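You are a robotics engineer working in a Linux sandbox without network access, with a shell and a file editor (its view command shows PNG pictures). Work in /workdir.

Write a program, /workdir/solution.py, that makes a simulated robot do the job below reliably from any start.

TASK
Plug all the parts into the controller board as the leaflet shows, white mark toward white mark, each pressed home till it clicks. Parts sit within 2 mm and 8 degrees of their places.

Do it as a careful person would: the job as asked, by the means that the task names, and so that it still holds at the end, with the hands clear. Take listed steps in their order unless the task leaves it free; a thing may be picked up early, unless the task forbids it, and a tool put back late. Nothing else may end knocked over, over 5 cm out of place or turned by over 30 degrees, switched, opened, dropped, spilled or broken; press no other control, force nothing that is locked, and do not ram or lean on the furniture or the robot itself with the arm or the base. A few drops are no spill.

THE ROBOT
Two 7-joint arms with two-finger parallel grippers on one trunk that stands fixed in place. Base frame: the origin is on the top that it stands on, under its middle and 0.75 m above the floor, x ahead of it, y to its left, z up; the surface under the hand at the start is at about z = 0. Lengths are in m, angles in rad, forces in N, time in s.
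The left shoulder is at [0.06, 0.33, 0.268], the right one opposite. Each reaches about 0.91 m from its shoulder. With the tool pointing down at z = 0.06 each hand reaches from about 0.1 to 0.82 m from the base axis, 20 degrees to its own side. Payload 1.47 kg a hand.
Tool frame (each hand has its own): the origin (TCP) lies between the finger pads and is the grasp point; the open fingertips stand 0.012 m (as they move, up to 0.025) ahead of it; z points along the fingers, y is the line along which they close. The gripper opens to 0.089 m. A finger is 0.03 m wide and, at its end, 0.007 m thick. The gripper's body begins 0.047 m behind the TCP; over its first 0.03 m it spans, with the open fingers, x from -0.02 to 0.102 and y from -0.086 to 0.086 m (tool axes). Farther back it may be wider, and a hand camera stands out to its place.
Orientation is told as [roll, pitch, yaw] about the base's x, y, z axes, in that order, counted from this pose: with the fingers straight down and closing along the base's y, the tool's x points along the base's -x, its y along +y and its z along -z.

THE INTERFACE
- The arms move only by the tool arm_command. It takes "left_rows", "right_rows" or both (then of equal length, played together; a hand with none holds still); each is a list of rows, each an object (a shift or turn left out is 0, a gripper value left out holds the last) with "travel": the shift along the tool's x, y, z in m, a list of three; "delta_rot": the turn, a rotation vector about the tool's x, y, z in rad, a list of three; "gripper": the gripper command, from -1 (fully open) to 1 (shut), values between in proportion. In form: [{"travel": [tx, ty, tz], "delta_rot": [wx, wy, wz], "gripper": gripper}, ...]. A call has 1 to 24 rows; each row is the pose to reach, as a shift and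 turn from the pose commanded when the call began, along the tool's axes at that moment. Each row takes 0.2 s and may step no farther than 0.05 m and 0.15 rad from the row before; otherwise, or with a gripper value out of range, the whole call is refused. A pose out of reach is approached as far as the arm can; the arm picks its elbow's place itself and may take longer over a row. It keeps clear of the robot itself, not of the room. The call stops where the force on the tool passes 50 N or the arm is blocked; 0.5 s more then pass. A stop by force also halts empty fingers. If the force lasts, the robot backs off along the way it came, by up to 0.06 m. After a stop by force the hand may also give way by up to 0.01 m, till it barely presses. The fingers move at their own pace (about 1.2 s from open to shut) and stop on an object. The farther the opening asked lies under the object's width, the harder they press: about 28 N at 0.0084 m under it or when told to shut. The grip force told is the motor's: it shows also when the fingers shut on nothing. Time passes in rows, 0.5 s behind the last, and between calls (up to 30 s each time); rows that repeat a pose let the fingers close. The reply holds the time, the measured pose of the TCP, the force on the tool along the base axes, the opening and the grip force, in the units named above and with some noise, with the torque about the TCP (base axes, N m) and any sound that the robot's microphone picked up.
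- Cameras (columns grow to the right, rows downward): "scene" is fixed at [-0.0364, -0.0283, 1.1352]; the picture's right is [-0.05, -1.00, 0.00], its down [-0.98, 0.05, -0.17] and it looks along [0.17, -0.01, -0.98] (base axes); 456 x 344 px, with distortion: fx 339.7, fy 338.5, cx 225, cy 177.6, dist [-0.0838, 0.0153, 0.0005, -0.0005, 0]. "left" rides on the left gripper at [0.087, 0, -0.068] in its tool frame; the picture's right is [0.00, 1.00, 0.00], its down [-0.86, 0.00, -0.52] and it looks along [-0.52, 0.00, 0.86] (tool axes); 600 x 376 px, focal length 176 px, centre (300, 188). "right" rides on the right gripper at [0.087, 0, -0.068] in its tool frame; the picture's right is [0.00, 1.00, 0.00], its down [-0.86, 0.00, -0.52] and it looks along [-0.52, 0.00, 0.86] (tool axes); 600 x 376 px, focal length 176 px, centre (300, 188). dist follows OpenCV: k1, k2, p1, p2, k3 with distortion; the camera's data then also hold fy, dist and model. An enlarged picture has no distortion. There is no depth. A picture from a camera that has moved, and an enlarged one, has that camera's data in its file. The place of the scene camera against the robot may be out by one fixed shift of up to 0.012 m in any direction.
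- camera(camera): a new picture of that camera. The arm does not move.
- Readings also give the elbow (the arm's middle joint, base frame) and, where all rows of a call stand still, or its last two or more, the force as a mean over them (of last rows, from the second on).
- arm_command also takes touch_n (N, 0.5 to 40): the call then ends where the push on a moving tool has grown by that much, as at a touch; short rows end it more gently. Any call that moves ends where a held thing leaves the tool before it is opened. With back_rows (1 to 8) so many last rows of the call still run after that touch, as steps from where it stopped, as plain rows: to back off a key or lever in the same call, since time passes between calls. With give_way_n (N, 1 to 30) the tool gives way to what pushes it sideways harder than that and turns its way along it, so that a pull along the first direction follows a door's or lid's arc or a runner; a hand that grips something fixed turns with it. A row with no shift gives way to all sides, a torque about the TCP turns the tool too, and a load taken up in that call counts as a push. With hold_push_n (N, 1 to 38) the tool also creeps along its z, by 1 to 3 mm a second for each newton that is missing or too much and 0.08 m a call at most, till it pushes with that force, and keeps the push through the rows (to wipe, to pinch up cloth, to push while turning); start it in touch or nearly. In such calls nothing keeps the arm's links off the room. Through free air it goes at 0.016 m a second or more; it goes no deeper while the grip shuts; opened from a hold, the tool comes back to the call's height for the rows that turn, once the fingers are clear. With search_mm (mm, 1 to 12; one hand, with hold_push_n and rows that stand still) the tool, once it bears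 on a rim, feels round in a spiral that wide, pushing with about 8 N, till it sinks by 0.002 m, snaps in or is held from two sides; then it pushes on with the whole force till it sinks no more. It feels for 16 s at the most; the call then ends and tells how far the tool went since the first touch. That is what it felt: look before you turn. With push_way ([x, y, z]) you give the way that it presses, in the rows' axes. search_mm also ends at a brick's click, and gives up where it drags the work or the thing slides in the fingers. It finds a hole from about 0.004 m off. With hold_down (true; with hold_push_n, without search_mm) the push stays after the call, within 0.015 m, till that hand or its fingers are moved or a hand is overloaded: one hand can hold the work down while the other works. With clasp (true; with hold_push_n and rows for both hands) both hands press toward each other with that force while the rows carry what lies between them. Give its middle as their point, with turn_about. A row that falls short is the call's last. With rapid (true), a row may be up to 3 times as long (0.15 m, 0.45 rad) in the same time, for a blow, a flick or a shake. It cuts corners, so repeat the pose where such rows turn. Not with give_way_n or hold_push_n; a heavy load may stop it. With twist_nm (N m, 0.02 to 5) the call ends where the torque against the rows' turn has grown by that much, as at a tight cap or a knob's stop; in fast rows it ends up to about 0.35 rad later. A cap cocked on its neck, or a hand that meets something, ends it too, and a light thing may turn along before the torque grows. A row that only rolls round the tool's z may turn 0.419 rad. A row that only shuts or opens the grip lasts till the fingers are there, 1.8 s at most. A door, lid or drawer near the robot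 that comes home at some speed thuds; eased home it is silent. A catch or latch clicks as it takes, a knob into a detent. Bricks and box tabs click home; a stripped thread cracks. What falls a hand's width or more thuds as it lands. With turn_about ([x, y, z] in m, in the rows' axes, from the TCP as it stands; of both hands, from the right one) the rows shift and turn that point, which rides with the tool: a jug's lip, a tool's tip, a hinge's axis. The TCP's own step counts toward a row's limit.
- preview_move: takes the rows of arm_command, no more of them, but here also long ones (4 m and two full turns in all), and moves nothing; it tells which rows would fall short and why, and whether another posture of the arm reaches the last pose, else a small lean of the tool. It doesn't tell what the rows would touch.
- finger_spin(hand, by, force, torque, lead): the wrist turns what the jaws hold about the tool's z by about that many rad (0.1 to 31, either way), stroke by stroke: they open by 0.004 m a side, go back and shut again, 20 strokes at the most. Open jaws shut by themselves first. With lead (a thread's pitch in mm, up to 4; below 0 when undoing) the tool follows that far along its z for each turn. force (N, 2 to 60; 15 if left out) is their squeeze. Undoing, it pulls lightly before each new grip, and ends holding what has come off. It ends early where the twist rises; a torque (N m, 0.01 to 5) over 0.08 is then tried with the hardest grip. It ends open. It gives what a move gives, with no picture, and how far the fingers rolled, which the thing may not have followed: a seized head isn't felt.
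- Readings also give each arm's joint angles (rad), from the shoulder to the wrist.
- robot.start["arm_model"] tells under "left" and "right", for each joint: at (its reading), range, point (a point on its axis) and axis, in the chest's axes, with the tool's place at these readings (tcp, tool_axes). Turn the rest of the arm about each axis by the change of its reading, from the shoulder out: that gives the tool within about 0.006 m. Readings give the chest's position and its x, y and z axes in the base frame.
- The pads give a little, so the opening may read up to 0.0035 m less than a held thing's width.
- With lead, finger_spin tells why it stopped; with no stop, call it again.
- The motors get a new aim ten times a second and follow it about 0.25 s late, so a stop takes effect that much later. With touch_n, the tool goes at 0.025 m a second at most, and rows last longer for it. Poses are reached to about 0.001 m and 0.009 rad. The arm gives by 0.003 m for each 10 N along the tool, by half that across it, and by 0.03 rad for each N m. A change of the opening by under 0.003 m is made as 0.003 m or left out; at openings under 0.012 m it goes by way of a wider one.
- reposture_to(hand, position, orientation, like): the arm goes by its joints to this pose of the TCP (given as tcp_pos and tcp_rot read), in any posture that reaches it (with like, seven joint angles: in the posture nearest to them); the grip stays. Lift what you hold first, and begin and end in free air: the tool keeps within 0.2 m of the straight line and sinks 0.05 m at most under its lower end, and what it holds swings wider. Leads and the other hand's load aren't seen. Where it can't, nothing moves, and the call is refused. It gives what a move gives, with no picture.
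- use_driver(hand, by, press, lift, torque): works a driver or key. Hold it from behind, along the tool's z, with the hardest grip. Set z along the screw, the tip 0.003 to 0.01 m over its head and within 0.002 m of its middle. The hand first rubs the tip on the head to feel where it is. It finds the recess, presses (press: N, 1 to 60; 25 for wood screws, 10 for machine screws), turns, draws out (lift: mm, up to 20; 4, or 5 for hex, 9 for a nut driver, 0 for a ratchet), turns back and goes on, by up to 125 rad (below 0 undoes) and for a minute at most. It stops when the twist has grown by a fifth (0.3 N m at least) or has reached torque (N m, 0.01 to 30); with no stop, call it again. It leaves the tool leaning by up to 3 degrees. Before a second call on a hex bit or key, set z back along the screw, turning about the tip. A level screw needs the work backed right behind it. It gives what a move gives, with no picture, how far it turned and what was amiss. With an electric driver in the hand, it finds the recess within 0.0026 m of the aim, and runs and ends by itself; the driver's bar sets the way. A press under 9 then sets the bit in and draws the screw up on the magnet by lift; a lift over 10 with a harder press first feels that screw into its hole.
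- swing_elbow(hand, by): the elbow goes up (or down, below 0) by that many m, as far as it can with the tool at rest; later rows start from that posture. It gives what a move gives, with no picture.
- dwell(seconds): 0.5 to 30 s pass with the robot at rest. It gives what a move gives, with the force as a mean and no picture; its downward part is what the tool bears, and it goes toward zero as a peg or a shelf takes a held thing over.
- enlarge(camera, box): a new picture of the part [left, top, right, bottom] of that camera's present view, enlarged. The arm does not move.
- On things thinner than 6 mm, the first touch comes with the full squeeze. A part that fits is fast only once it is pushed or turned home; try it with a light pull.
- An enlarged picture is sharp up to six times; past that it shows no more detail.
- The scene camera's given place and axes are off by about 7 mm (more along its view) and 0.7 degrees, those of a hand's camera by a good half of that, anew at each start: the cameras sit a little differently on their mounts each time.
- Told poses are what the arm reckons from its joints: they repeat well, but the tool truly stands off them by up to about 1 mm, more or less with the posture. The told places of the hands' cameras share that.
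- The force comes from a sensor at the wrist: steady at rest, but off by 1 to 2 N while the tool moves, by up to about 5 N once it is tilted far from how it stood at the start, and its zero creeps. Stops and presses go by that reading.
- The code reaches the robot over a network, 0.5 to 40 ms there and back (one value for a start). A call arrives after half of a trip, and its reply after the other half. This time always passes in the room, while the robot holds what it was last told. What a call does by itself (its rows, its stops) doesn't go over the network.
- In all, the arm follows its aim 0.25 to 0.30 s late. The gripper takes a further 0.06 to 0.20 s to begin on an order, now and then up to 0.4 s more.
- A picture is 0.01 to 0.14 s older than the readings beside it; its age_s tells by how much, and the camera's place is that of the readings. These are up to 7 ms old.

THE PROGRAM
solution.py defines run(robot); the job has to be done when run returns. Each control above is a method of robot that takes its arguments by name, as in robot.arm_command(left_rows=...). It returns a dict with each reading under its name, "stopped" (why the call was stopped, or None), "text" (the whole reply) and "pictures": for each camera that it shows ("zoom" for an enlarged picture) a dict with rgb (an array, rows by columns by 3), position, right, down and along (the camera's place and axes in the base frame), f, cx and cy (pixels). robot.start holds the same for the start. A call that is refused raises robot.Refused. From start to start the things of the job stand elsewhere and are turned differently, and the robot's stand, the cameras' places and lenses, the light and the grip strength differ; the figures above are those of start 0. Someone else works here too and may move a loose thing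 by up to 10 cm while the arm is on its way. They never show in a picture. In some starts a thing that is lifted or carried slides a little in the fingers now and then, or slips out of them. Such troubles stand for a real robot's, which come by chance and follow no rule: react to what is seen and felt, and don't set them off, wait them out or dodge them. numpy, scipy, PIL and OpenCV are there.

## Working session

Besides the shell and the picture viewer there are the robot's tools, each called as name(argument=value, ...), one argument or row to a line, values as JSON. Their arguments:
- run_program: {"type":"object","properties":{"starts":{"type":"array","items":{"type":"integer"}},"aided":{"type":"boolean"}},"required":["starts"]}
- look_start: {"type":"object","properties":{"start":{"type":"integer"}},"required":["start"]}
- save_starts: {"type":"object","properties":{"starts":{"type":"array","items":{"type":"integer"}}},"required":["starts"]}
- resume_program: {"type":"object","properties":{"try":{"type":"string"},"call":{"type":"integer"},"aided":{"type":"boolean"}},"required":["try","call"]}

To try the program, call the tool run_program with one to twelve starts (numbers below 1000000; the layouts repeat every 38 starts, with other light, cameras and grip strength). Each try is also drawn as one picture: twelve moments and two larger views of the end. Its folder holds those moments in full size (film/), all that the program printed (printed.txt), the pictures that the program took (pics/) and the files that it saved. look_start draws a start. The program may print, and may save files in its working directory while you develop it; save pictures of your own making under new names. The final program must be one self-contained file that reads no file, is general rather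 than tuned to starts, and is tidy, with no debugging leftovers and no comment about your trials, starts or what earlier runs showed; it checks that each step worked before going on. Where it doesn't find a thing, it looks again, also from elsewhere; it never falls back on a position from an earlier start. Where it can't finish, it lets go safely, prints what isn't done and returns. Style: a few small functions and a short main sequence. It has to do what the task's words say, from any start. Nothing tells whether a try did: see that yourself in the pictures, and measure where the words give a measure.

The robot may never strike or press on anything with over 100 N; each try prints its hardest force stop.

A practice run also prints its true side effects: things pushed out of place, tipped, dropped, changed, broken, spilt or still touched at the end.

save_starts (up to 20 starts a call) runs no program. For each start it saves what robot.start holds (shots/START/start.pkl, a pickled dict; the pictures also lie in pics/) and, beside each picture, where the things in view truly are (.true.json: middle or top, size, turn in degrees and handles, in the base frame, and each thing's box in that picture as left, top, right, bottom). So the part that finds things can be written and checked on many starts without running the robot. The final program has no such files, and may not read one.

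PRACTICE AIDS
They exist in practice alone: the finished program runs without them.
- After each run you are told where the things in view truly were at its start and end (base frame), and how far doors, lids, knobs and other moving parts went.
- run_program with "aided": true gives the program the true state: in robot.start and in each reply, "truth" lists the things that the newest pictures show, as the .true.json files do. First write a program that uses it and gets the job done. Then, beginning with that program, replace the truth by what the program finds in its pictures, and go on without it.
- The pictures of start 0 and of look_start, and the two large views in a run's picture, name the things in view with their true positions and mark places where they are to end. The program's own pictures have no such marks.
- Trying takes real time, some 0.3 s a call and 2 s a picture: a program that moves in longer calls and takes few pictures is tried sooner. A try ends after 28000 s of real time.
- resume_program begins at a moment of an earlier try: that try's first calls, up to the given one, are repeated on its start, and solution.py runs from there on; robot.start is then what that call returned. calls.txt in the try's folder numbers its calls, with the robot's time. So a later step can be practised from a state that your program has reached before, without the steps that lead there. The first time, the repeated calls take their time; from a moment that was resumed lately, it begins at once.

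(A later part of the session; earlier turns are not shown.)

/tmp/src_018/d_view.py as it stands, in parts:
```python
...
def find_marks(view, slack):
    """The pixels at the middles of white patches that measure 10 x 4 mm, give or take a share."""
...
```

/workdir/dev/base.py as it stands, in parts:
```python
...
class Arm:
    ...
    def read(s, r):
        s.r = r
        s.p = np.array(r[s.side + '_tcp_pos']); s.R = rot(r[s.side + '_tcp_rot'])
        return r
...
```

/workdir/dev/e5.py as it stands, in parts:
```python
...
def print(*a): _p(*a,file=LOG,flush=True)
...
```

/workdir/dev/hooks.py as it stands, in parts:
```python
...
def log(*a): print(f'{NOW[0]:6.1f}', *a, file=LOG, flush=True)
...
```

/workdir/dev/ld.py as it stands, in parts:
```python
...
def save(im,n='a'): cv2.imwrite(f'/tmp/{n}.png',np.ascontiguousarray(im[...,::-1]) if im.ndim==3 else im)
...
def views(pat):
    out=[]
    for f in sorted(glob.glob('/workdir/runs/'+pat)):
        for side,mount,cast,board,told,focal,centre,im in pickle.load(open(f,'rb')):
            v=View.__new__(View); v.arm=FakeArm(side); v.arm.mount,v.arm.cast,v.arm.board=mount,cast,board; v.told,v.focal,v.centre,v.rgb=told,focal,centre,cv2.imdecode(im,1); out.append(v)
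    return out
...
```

```bash
cd /workdir && grep -h "INSPECT.*fuse" runs/018_start*/log.txt | sed "s/  */ /g; s/\[ /[/g; s/INSPECT //; s/ plug-in//; s/ plug-//; s/TRUE.*err/err/" | cut -c1-150 | head -70; cat > /tmp/t.py <<'EOF'
exec(open('/workdir/dev/ld.py').read())
V=views('018_start16/v033_board.pkl')+views('018_start16/v020_board.pkl')+views('018_start16/v070_board.pkl')+views('018_start16/v009_board.pkl')
save(np.vstack([np.hstack([v.rgb for v in V[:2]]),np.hstack([v.rgb for v in V[2:]])]))
EOF
timeout 100 python /tmp/t.py
```

```text
 585.3 v14 0.3s True yellow fuse [495.8 -115.1 4.3] tilt 87 dir 99 up x m 318 q [2.5] err [-0.2 -0.1 -0.7] yaw -171.0 tilt 88
 618.7 v15 0.3s True yellow fuse [459.1 -469.6 4.3] tilt 87 dir -111 up x m 491 q [2.9] err [-0.9 -0.6 -0.7] yaw -21.0 tilt 88
 691.3 v17 0.4s True red fuse [200.4 -417.7 15.5] tilt 180 dir -112 up z m 63 q [2.] err [-2.6 -4.7 6.5] yaw -24.0 tilt 105
 710.0 v18 0.9s True red fuse [202.7 -413.6 8.8] tilt 104 dir -114 up x m 295 q [2.4 2.5] err [-0.3 -0.6 -0.2] yaw -24.0 tilt 105
 736.4 v19 1.6s True red fuse [202.5 -413.6 9. ] tilt 104 dir -114 up x m 382 q [3. 2.4 2.6] err [-0.5 -0.6 -0. ] yaw -24.0 tilt 105
 801.5 v20 0.4s True red fuse [200.6 -412.6 4.3] tilt 87 dir -107 up x m 294 q [2.5] err [-2.4 0.4 -4.7] yaw -24.0 tilt 105
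 816.5 v21 0.8s True red fuse [202.7 -413.6 5.9] tilt 97 dir -114 up x m 241 q [2.2 2.3] err [-0.3 -0.6 -3.1] yaw -24.0 tilt 105
 844.4 v22 1.5s True red fuse [202.5 -413.4 8. ] tilt 105 dir -114 up x m 410 q [3.1 2.3 3. ] err [-0.5 -0.4 -1. ] yaw -24.0 tilt 105
 911.9 v23 0.4s True red fuse [201.2 -413. 4.3] tilt 87 dir -108 up x m 309 q [2.5] err [-1.8 1. -4.7] yaw -24.0 tilt 105
 922.1 v24 0.8s True red fuse [203.3 -413.8 6. ] tilt 92 dir -114 up x m 230 q [2.2 2.2] err [0.3 0.2 -3. ] yaw -24.0 tilt 105
 598.3 v16 0.3s True yellow fuse [437.5 -188.2 9.3] tilt 87 dir -12 up x m 326 q [2.8] err [-0.5 0.8 -0.7] yaw 78.0 tilt 88
 688.7 v17 0.3s True yellow fuse [432.6 -187.1 9.3] tilt 87 dir -11 up x m 318 q [2.8] err [-0.4 0.9 -0.7] yaw 78.0 tilt 88
 723.6 v18 0.4s True yellow fuse [409. -469.3 4.3] tilt 87 dir -131 up x m 428 q [2.9] err [0. 0.7 -0.7] yaw -41.0 tilt 88
 818.4 v20 0.3s True red fuse [214.6 -327.6 9.3] tilt 87 dir 46 up x m 474 q [2.9] err [-0.4 1.4 -0.7] yaw 136.0 tilt 88
 939.3 v21 0.3s True red fuse [214.4 -327.5 9.3] tilt 87 dir 46 up x m 457 q [2.9] err [0.4 1.5 -0.7] yaw 136.0 tilt 88
1044.6 v22 0.5s True red fuse [213.1 -329.3 9.3] tilt 87 dir 45 up x m 148 q [2.3] err [0.1 -0.3 -0.7] yaw 136.0 tilt 88
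1066.2 v23 0.9s True red fuse [231.9 -341.4 8.9] tilt 87 dir 46 up x m 9 q [2.5 0.1] err [-1.1 1.6 -1.1] yaw 137.0 tilt 88
1074.2 v24 1.2s True red fuse [232.1 -341.5 9.2] tilt 88 dir 47 up x m 218 q [2.8 2.4 0.1] err [-0.9 1.5 -0.8] yaw 137.0 tilt 88
1151.6 v25 0.3s True red fuse [231.9 -341.4 9.3] tilt 87 dir 47 up x m 322 q [2.8] err [-1.1 1.6 -0.7] yaw 137.0 tilt 88
1158.7 v26 0.8s True red fuse [232.4 -341.4 9.5] tilt 86 dir 46 up x m 271 q [2.5 2.6] err [-0.6 1.6 -0.5] yaw 137.0 tilt 88
1198.8 v27 1.0s True red fuse [232.9 -341.5 9.3] tilt 87 dir 46 up x m 322 q [2.9 2.3 2.3] err [-0.1 1.5 -0.7] yaw 137.0 tilt 88
1262.1 v28 0.3s True red fuse [411.7 -247.9 9.3] tilt 87 dir 167 up x m 444 q [2.8] err [0.7 1.1 -0.7] yaw -103.0 tilt 88
1323.7 v30 0.3s True red fuse [409.7 -245.4 9.3] tilt 87 dir 167 up x m 459 q [2.9] err [0.7 1.6 -0.7] yaw -103.0 tilt 88
 488.7 v16 0.4s True yellow fuse [481.4 -291. 4.3] tilt 87 dir -3 up x m 172 q [2.] err [1.4 0. -4.7] yaw 88.0 tilt 105
 494.4 v17 0.7s True yellow fuse [480.1 -291.5 6.6] tilt 92 dir -2 up x m 175 q [2.4 2. ] err [0.1 -0.5 -2.4] yaw 88.0 tilt 105
 519.5 v18 1.1s True yellow fuse [481. -291.1 7.5] tilt 98 dir -5 up x m 212 q [2.6 2.3 2. ] err [1. -0.1 -1.5] yaw 88.0 tilt 105
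 572.5 v19 0.3s True yellow fuse [430.5 -569.3 4.3] tilt 87 dir -123 up x m 478 q [2.9] err [0.5 -1.3 -0.7] yaw -33.0 tilt 88
 634.5 v21 0.4s True red fuse [124.2 -461.2 4.3] tilt 87 dir -61 up x m 380 q [2.5] err [-0.8 0.8 -0.7] yaw 30.0 tilt 88
 656.0 v22 0.7s True red fuse [125.4 -462.6 4.3] tilt 87 dir -60 up x m 355 q [2.8 1.9] err [0.4 -0.6 -0.7] yaw 30.0 tilt 88
 762.9 v21 0.4s True yellow fuse [331. -387.8 32.5] tilt 0 dir -180 up z m 90 q [1.4] err [1. 7.2 11.5] yaw -90.0 tilt 0
 768.8 v22 0.6s True yellow fuse [331.1 -400.1 30.5] tilt 85 dir 93 up y m 4 q [1. 1.] err [1.1 -5.1 9.5] yaw -90.0 tilt 0
 773.0 v23 1.0s True yellow fuse [327.9 -402.2 27.5] tilt 87 dir 102 up y m 24 q [1.2 0.3 0.3] err [-2.1 -7.2 6.5] yaw -90.0 tilt 0
 784.4 v24 1.3s True yellow fuse [331.7 -394.8 29.3] tilt 175 dir 86 up z m 78 q [1.4 1.2 0.8 0.6] err [1.7 0.2 8.3] yaw -90.0 tilt 0
 796.8 v25 1.3s True yellow fuse [331. -394.9 29.7] tilt 173 dir 144 up z m 85 q [1.3 1.3 1.3 1. ] err [1. 0.1 8.7] yaw -90.0 tilt 0
 830.2 v26 0.3s True yellow fuse [311.3 161.2 19.1] tilt 87 dir -3 up y m 200 q [1.4] err [-0.7 1.2 -0.9] yaw -2.0 tilt 88
 839.9 v27 0.5s True yellow fuse [311.4 160.8 19.1] tilt 87 dir -2 up y m 168 q [1.2 1.2] err [-0.6 0.8 -0.9] yaw -2.0 tilt 88
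 910.5 v29 0.3s True red fuse [218.2 -561.4 9.3] tilt 87 dir 151 up x m 457 q [3.] err [0.2 0.6 -0.7] yaw -119.0 tilt 88
 915.8 v30 0.8s True red fuse [218. -561.7 9.2] tilt 85 dir 151 up x m 300 q [2.2 3. ] err [0. 0.3 -0.8] yaw -119.0 tilt 88
 948.8 v31 1.4s True red fuse [217.9 -561.4 9.3] tilt 90 dir 151 up x m 297 q [2.9 2.2 2.9] err [-0.1 0.6 -0.7] yaw -119.0 tilt 88
 982.5 v32 1.5s True red fuse [217.9 -561.5 9.3] tilt 87 dir 151 up x m 312 q [2.8 2.7 2.2 2.9] err [-0.1 0.5 -0.7] yaw -119.0 tilt 88
1048.0 v33 0.3s True red fuse [499.8 -650.3 4.3] tilt 87 dir -179 up x m 500 q [2.9] err [-0.2 0.7 -0.7] yaw -89.0 tilt 88
1172.7 v35 0.3s True red fuse [385.8 -658.4 4.3] tilt 87 dir -165 up x m 528 q [2.9] err [-0.2 0.6 -0.7] yaw -75.0 tilt 88
 481.6 v12 0.3s True yellow fuse [487.3 -11.7 4.3] tilt 87 dir -13 up x m 343 q [2.5] err [-0.7 0.3 -0.7] yaw 76.0 tilt 88
 488.8 v13 0.7s True yellow fuse [487.2 -11.6 4.4] tilt 85 dir -12 up x m 346 q [2.7 2.6] err [-0.8 0.4 -0.6] yaw 76.0 tilt 88
 511.9 v14 1.0s True yellow fuse [487.3 -12.4 4. ] tilt 85 dir -14 up x m 340 q [2.8 2.5 2.5] err [-0.7 -0.4 -1. ] yaw 76.0 tilt 88
 558.1 v15 0.3s True yellow fuse [399.8 -219.1 9.3] tilt 87 dir 136 up x m 307 q [2.6] err [-0.2 0.9 -0.7] yaw -134.0 tilt 88
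 636.4 v17 0.3s True red fuse [174.4 -171.5 4.3] tilt 87 dir 180 up x m 454 q [2.6] err [0.4 -0.5 -0.7] yaw 89.0 tilt 88
 644.9 v18 0.6s True red fuse [174.5 -171.7 4.4] tilt 88 dir 180 up x m 362 q [2.5 2.6] err [0.5 -0.7 -0.6] yaw 89.0 tilt 88
 676.8 v19 0.9s True red fuse [174.3 -171.8 4.4] tilt 88 dir 179 up x m 376 q [2.6 2.5 2.5] err [0.3 -0.8 -0.6] yaw 89.0 tilt 88
 754.3 v20 0.4s True red fuse [400.8 -220. 9.3] tilt 87 dir 179 up x m 261 q [2.1] err [1.8 -1. -0.7] yaw 89.0 tilt 88
1094.6 v39 0.3s True yellow fuse [441.5 -114.7 9.3] tilt 87 dir 11 up x m 467 q [3.1] err [-0.5 -0.7 -0.7] yaw 102.0 tilt 88
1100.6 v40 0.8s True yellow fuse [441.6 -114.6 9.1] tilt 86 dir 12 up x m 359 q [2.4 3.2] err [-0.4 -0.6 -0.9] yaw 102.0 tilt 88
1123.5 v41 1.1s True yellow fuse [441.6 -114.7 9.2] tilt 88 dir 10 up x m 345 q [2.1 2.4 3. ] err [-0.4 -0.7 -0.8] yaw 102.0 tilt 88
1153.6 v42 1.8s True yellow fuse [441.3 -114.1 8.9] tilt 88 dir 12 up x m 353 q [2.8 2.1 2.4 3. ] err [-0.7 -0.1 -1.1] yaw 102.0 tilt 88
1188.8 v43 0.3s True yellow fuse [488. -350.2 4.3] tilt 87 dir -107 up x m 487 q [2.9] err [-2. -1.2 -0.7] yaw -18.0 tilt 88
1257.3 v45 0.4s True red fuse [98.1 -189.7 4.3] tilt 87 dir 134 up x m 297 q [2.7] err [0.1 1.3 -0.7] yaw -137.0 tilt 88
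1275.4 v46 0.4s True red fuse [98.1 -189.7 4.3] tilt 87 dir 133 up x m 295 q [2.6] err [0.1 1.3 -0.7] yaw -137.0 tilt 88
1313.8 v47 0.3s True red fuse [368.6 -180. 9.3] tilt 87 dir 165 up x m 400 q [2.8] err [0.6 2. -0.7] yaw -105.0 tilt 88
 753.0 v18 0.4s True yellow fuse [706.1 -290.1 14.1] tilt 87 dir -64 up y m 7 q [1.7] err [229.1 -225.1 -1.9] yaw 108.0 tilt 90
 759.7 v19 0.6s False yellow fuse [706.6 -294.3 14.1] tilt 87 dir -49 up y m 10 q [-0. 1.2] err [229.6 -229.3 -1.9] yaw 108.0 tilt 90
 882.1 v20 0.4s True yellow fuse [467.9 115.3 32.5] tilt 0 dir -14 up z m 112 q [1.5] err [-13.1 -52.7 -0.5] yaw -103.0 tilt 0
 888.0 v21 0.7s True yellow fuse [477.1 103.7 25.8] tilt 87 dir 169 up x m 13 q [1.2 0.7] err [-3.9 -64.3 -7.2] yaw -103.0 tilt 0
 895.9 v22 1.0s True yellow fuse [464.3 105.5 36.6] tilt 178 dir 136 up z m 10 q [1.2 0.3 0.4] err [-16.7 -62.5 3.6] yaw -103.0 tilt 0
 919.7 v23 1.6s True yellow fuse [467.4 104.5 33.7] tilt 179 dir -27 up z m 28 q [1.4 0.9 0.9 1. ] err [-13.6 -63.5 0.7] yaw -103.0 tilt 0
1118.5 v24 0.3s True red fuse [73.2 -134.8 4.3] tilt 87 dir 25 up x m 488 q [2.6] err [0.2 0.2 -0.7] yaw 115.0 tilt 88
5298.5 v164 0.4s True yellow fuse [317.8 313.7 21.3] tilt 87 dir -97 up x m 103 q [0.7] err [-3.2 69.7 -8.7] yaw -101.0 tilt 0
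5304.4 v165 0.8s False yellow fuse [316.8 308.6 13.4] tilt 91 dir -98 up x m 40 q [0.2 0.7] err [-4.2 64.6 -16.6] yaw -101.0 tilt 0
 575.5 v16 0.3s True yellow fuse [461.3 -337.2 20.5] tilt 0 dir 0 up z m 147 q [1.6] err [0.3 0.8 -0.5] yaw 91.0 tilt 0
 581.6 v17 0.6s True yellow fuse [461.6 -337.7 20.5] tilt 0 dir -180 up z m 114 q [1.4 1.5] err [0.6 0.3 -0.5] yaw 91.0 tilt 0
 589.3 v18 0.8s True yellow fuse [460.9 -337.6 19.4] tilt 5 dir -180 up z m 108 q [1.4 1.5 1.2] err [-0.1 0.4 -1.6] yaw 91.0 tilt 0
```

View /tmp/a.png

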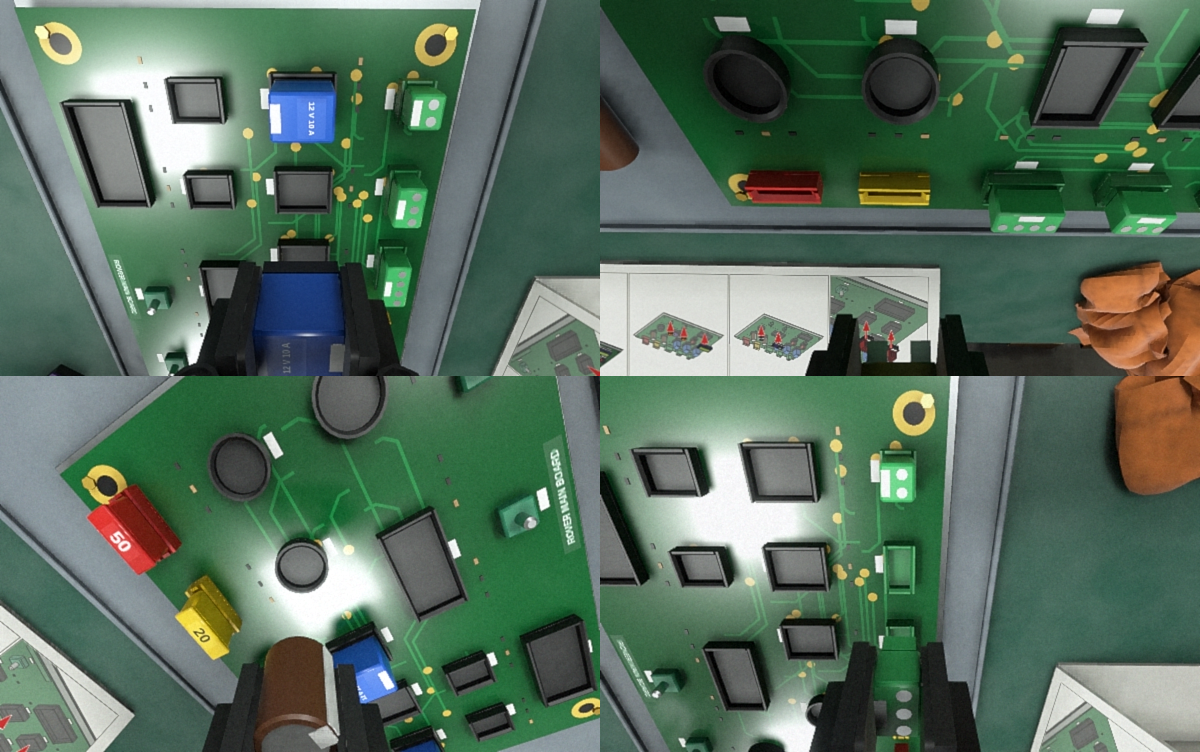

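```bash
cd /workdir; grep -h "INSPECT" runs/018_start*/log.txt | python -c "
import sys,re
for l in sys.stdin:
    m=re.search(r'v(\d+) \S+ True (.*?) \[.*tilt (\d+) dir (\S+) up z m (\S+) q (.*) TRUE.*yaw (\S+) tilt (\S+)',l)
    if m and m[2] not in('buzzer',) and 'fuse' not in m[2] and int(m[3])<20:
        e=(float(m[4])-90-float(m[7])+180)%360-180
        if abs(e)>4 or float(m[5])<60: print(l.split()[0],m[1],m[2],'e',e,'m',m[5],m[6],m[8])
" | head -60; cat > /tmp/t.py <<'EOF'
exec(open('/workdir/dev/ld.py').read())
V=views('018_start16/v03[12]_part.pkl')+views('018_start2/v001_part.pkl')+views('018_start2/v002_part.pkl')
save(np.vstack([np.hstack([v.rgb for v in V[:2]]),np.hstack([v.rgb for v in V[2:4]])]))
print(len(V))
EOF
timeout 100 python /tmp/t.py; grep "INSPECT v[123] " runs/018_start2/log.txt | cut -c1-200
```

```text
4590.3 126 knob e -6.0 m 147 [1.9] 90
863.2 32 relay e -180.0 m 116 [1.4] 0
911.8 34 relay e -180.0 m 82 [1.5] 0
952.2 36 relay e -180.0 m 109 [1.5] 0
1000.5 38 relay e -180.0 m 99 [1.5] 0
1049.3 40 relay e -180.0 m 100 [1.4] 0
1098.8 42 relay e -180.0 m 98 [1.5] 0
1148.5 44 relay e -180.0 m 90 [1.5] 0
1188.4 46 relay e -179.0 m 73 [1.5] 0
1229.1 48 relay e 179.0 m 84 [1.5] 0
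1277.4 50 relay e -179.0 m 70 [1.5] 0
1317.8 52 relay e -180.0 m 108 [1.5] 0
151.3 4 2-way plug e -96.0 m 55 [1.7] 0
2239.8 74 capacitor e 13.0 m 61 [1.] 0
2245.8 75 capacitor e 2.0 m 58 [0.9 1. ] 0
2254.8 76 capacitor e 2.0 m 46 [1.  0.9 1. ] 0
2542.8 86 motor driver e 179.0 m 74 [1.2] 94
2705.7 92 motor driver e 5.0 m 1 [1.7] 0
2711.5 93 motor driver e 5.0 m 139 [2.1 1.6] 0
2893.5 99 motor driver e 5.0 m 7 [1.7] 0
2917.4 101 motor driver e 1.0 m 52 [1.8 1.8 1.6] 0
3248.7 113 knob e 63.0 m 138 [2.] 0
3275.2 114 knob e 64.0 m 137 [2.] 0
1376.2 41 relay e -180.0 m 5 [1.2] 0
1383.0 42 relay e 0.0 m 54 [1.7 1.2] 0
1390.8 43 relay e 0.0 m 39 [1.3 1.6 1.2] 0
1431.1 45 relay e -180.0 m 12 [1.2] 0
1437.9 46 relay e 1.0 m 31 [1.7 1.1] 0
1445.8 47 relay e 0.0 m 15 [1.2 1.6 1.1] 0
1484.9 49 relay e -179.0 m 3 [1.2] 0
1491.8 50 relay e 0.0 m 55 [1.7 1.2] 0
1499.6 51 relay e 0.0 m 30 [1.2 1.7 1.2] 0
1538.1 53 relay e -179.0 m 3 [1.3] 0
1545.9 54 relay e 0.0 m 55 [1.7 1.3] 0
1554.7 55 relay e 0.0 m 41 [1.3 1.6 1.2] 0
1610.1 57 relay e 0.0 m 1 [1.3] 0
1617.8 58 relay e -1.0 m 33 [1.6 1.2] 0
1626.5 59 relay e 0.0 m 16 [1.2 1.6 1.2] 0
1665.8 61 relay e -179.0 m 22 [1.2] 0
1673.7 62 relay e 1.0 m 34 [1.7 1.1] 0
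1682.2 63 relay e 1.0 m 22 [1.2 1.6 1.1] 0
1737.9 65 relay e -179.0 m 8 [1.2] 0
1744.7 66 relay e 0.0 m 46 [1.7 1.1] 0
1753.2 67 relay e 1.0 m 30 [1.2 1.6 1.2] 0
1799.6 69 relay e -180.0 m 13 [1.3] 0
1806.4 70 relay e 0.0 m 45 [1.7 1.3] 0
1815.2 71 relay e 0.0 m 21 [1.2 1.7 1.3] 0
1871.3 73 relay e -179.0 m 30 [1.1] 0
1879.9 74 relay e 0.0 m 23 [1.4 1. ] 0
1891.3 76 relay e 0.0 m 54 [1.2 1.6 1.3 1.1] 0
1946.7 78 relay e -179.0 m 9 [1.3] 0
1954.6 79 relay e 0.0 m 40 [1.6 1.2] 0
1963.4 80 relay e 0.0 m 22 [1.2 1.6 1.2] 0
2089.7 83 relay e -180.0 m 15 [1.2] 0
2167.5 87 relay e -180.0 m 19 [1.3] 0
2229.4 91 relay e -179.0 m 23 [1.3] 0
2294.6 95 relay e -179.0 m 32 [1.1] 0
2303.5 96 relay e 1.0 m 25 [1.4 1. ] 0
2314.3 98 relay e 1.0 m 47 [1.1 1.6 1.4 1. ] 0
3167.6 122 capacitor e -2.0 m 32 [0.8] 0
4
 102.3 INSPECT v1 0.3s True 2-way plug [453.8 215.9  12.5] tilt 90 dir 66 up x m 205 q [2.4] TRUE two-way term err [-0.2 -0.1 -0.5] yaw 155.0 tilt 90
 109.8 INSPECT v2 0.7s True 2-way plug [453.9 216.1  11. ] tilt 90 dir 65 up x m 158 q [1.6 2.2] TRUE two-way term err [-0.1  0.1 -2. ] yaw 155.0 tilt 90
 120.9 INSPECT v3 1.0s True 2-way plug [454.1 216.1  10.6] tilt 88 dir 66 up x m 205 q [2.6 1.6 2.2] TRUE two-way term err [ 0.1  0.1 -2.4] yaw 155.0 tilt 90
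```

View /tmp/a.png

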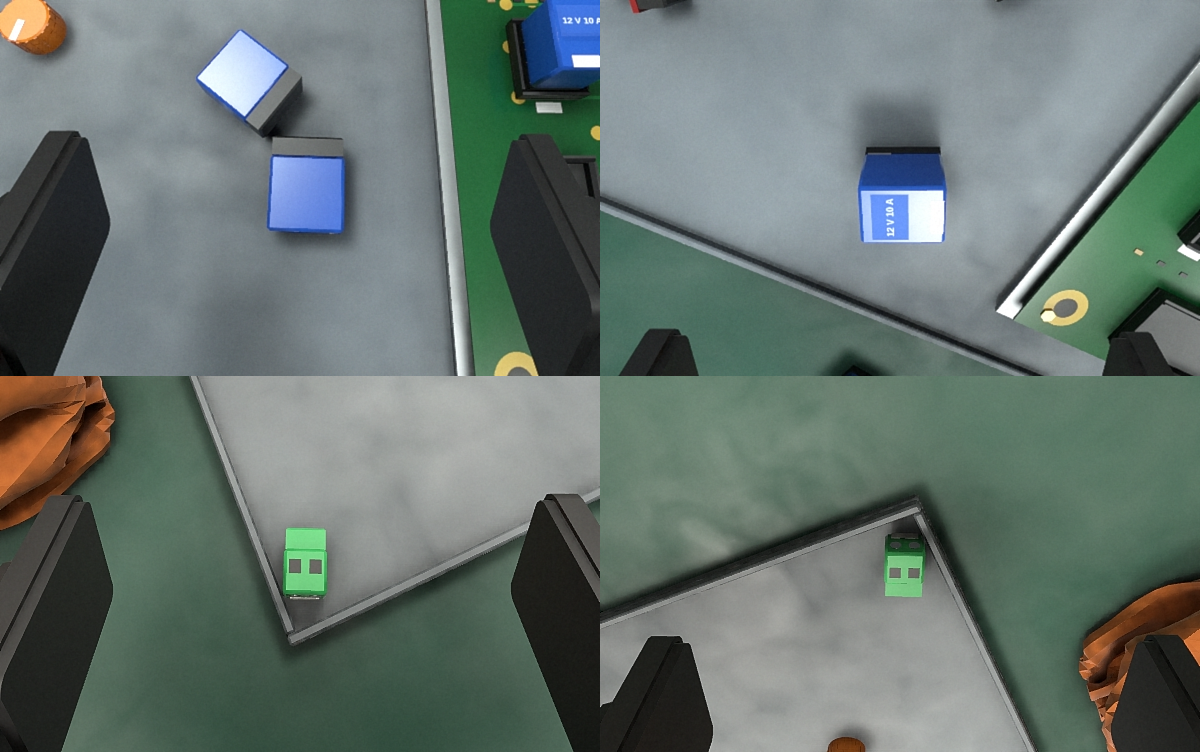

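```bash
cd /workdir && grep -h "SIGHT.*False" runs/018_start*/log.txt | sed "s/  */ /g" | cut -c1-60 | tr '\n' ';'; echo; grep -c "SIGHT.*False" runs/018_start*/log.txt; grep "SIGHT.*False" runs/018_start3/log.txt | head -4 | cut -c1-40; grep -h "INSPECT" runs/018_start*/log.txt | python -c "
import sys,re,collections,numpy as np
D=collections.defaultdict(list)
for l in sys.stdin:
    m=re.search(r'v(\d+) \S+ True (.*?) \[.*tilt (\d+) dir (\S+) up (\w) m (\S+) q \[(\S+)\] TRUE.*yaw (\S+) tilt (\S+)',l)
    if m: D[m[2],int(m[3])<20].append(float(m[6]))
for k in sorted(D): print(k,len(D[k]),np.percentile(D[k],[0,10,30,50,90]).round())
"; cat > /tmp/t.py <<'EOF'
exec(open('/workdir/dev/ld.py').read())
import re
N=[int(re.search(r'v(\d+)',l)[1]) for l in open('runs/018_start3/log.txt') if re.search('SIGHT.*False',l)]
print(N)
V=[views(f'018_start3/v{n:03}_board.pkl')[0] for n in (N[0],N[1],N[-2],N[-1])]
I=[]
for v in V:
    im=v.rgb.copy()
    for p in find_marks(v,.15): cv2.circle(im,tuple(np.int32(p)),im.shape[1]//60,(255,0,255),2)
    I.append(cv2.resize(im,(600,376),interpolation=cv2.INTER_AREA))
save(np.vstack([np.hstack(I[:2]),np.hstack(I[2:4])]))
EOF
timeout 100 python /tmp/t.py
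```

```text
1565.1 SIGHT v40 False TRUE plug-in rela err [-1.4 0.9 2. ] ;1868.1 SIGHT v50 False TRUE plug-in rela err [-0.6 0.2 2.4] ;1869.4 SIGHT v51 False TRUE plug-in rela err [-0.6 0.2 2.4] ;2827.6 SIGHT v83 False TRUE plug-in rela err [-0.3 0.9 -0.1];2828.9 SIGHT v84 False TRUE plug-in rela err [-0.3 0.9 -0.1]; 646.4 SIGHT v17 False TRUE four-way ter err [0.1 0.6 0. ] y; 647.6 SIGHT v18 False TRUE four-way ter err [0.1 0.6 0. ] y;2385.2 SIGHT v81 False TRUE smoothing ca err [ 0.4 1.3 -0.5];2386.4 SIGHT v82 False TRUE smoothing ca err [ 0.4 1.3 -0.5]; 769.7 SIGHT v21 False TRUE red plug-in err [ 0.2 -0.3 0.5] ; 345.0 SIGHT v13 False TRUE four-way ter err [ 0.2 -1.7 1.8]; 346.3 SIGHT v14 False TRUE four-way ter err [ 0.2 -1.7 1.8]; 448.8 SIGHT v17 False TRUE four-way ter err [ 1.2 -1.3 -0.4; 450.1 SIGHT v18 False TRUE four-way ter err [ 1.2 -1.3 -0.4; 545.8 SIGHT v20 False TRUE four-way ter err [ 0.3 -1.2 -0.6; 547.1 SIGHT v21 False TRUE four-way ter err [ 0.3 -1.2 -0.6; 649.7 SIGHT v24 False TRUE four-way ter err [ 0.2 -1.3 -0.4; 651.0 SIGHT v25 False TRUE four-way ter err [ 0.1 -0.3 -0.4; 754.7 SIGHT v28 False TRUE four-way ter err [ 0.1 -0.8 -0.1; 755.9 SIGHT v29 False TRUE four-way ter err [ 0.1 -0.8 -0.1; 851.1 SIGHT v31 False TRUE four-way ter err [ 0.4 -1.4 0.6]; 852.4 SIGHT v32 False TRUE four-way ter err [ 0.4 -1.3 0.7];1016.6 SIGHT v37 False TRUE four-way ter err [ 0.5 -1.4 -0.2;1017.9 SIGHT v38 False TRUE four-way ter err [ 0.5 -1.4 -0.1;3265.1 SIGHT v114 False TRUE smoothing ca err [-0.3 -0.1 -0.;3266.4 SIGHT v115 False TRUE smoothing ca err [-0.3 -0.1 -0.;3882.4 SIGHT v139 False TRUE four-way ter err [ 0.7 -0.4 -0.;3883.7 SIGHT v140 False TRUE four-way ter err [ 0.7 -0.4 0.1;3958.4 SIGHT v143 False TRUE four-way ter err [ 0.1 -1.5 0. ;3959.7 SIGHT v144 False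 TRUE four-way ter err [ 0.1 -1.5 0. ;4032.3 SIGHT v146 False TRUE four-way ter err [ 0.7 -1.9 1.2;4033.6 SIGHT v147 False TRUE four-way ter err [ 0.7 -2. 2. ]; 248.2 SIGHT v7 False TRUE three-way te err [ 0.1 -3.7 4.5] ; 252.5 SIGHT v9 False TRUE three-way te err [-0.5 -3.4 4.3] ; 546.0 SIGHT v14 False TRUE four-way ter err [ 0.3 0.1 -0.1];
runs/018_start0/log.txt:0
runs/018_start14/log.txt:5
runs/018_start16/log.txt:0
runs/018_start2/log.txt:4
runs/018_start21/log.txt:1
runs/018_start3/log.txt:22
runs/018_start5/log.txt:2
runs/018_start7/log.txt:1
 345.0 SIGHT v13 False TRUE four-way ter
 346.3 SIGHT v14 False TRUE four-way ter
 448.8 SIGHT v17 False TRUE four-way ter
 450.1 SIGHT v18 False TRUE four-way ter
('2-way plug', False) 12 [ 49.  86. 117. 147. 204.]
('2-way plug', True) 11 [ 55.  98. 136. 147. 173.]
('3-way plug', False) 12 [122. 157. 237. 266. 314.]
('3-way plug', True) 11 [149. 152. 190. 193. 276.]
('4-way plug', False) 16 [228. 236. 257. 272. 356.]
('4-way plug', True) 25 [157. 183. 220. 271. 289.]
('buzzer', False) 7 [ 1.  1.  1.  3. 14.]
('buzzer', True) 7 [ 85.  91. 105. 125. 145.]
('capacitor', False) 18 [ 0.  3. 34. 45. 86.]
('capacitor', True) 66 [ 32. 128. 176. 249. 296.]
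('display', True) 14 [474. 556. 874. 875. 949.]
('knob', True) 14 [109. 115. 135. 137. 146.]
('motor driver', False) 19 [ 48.  64. 115. 160. 573.]
('motor driver', True) 22 [  1.  85. 226. 250. 285.]
('processor', True) 13 [227. 557. 574. 590. 738.]
('red fuse', False) 20 [ 63. 250. 305. 394. 489.]
('relay', False) 28 [  1.  37. 126. 173. 384.]
('relay', True) 155 [  1.  37.  98. 187. 214.]
('yellow fuse', False) 19 [  3.  69. 243. 326. 480.]
('yellow fuse', True) 4 [ 37.  53.  85. 101. 136.]
[13, 14, 17, 18, 20, 21, 24, 25, 28, 29, 31, 32, 37, 38, 114, 115, 139, 140, 143, 144, 146, 147]
```

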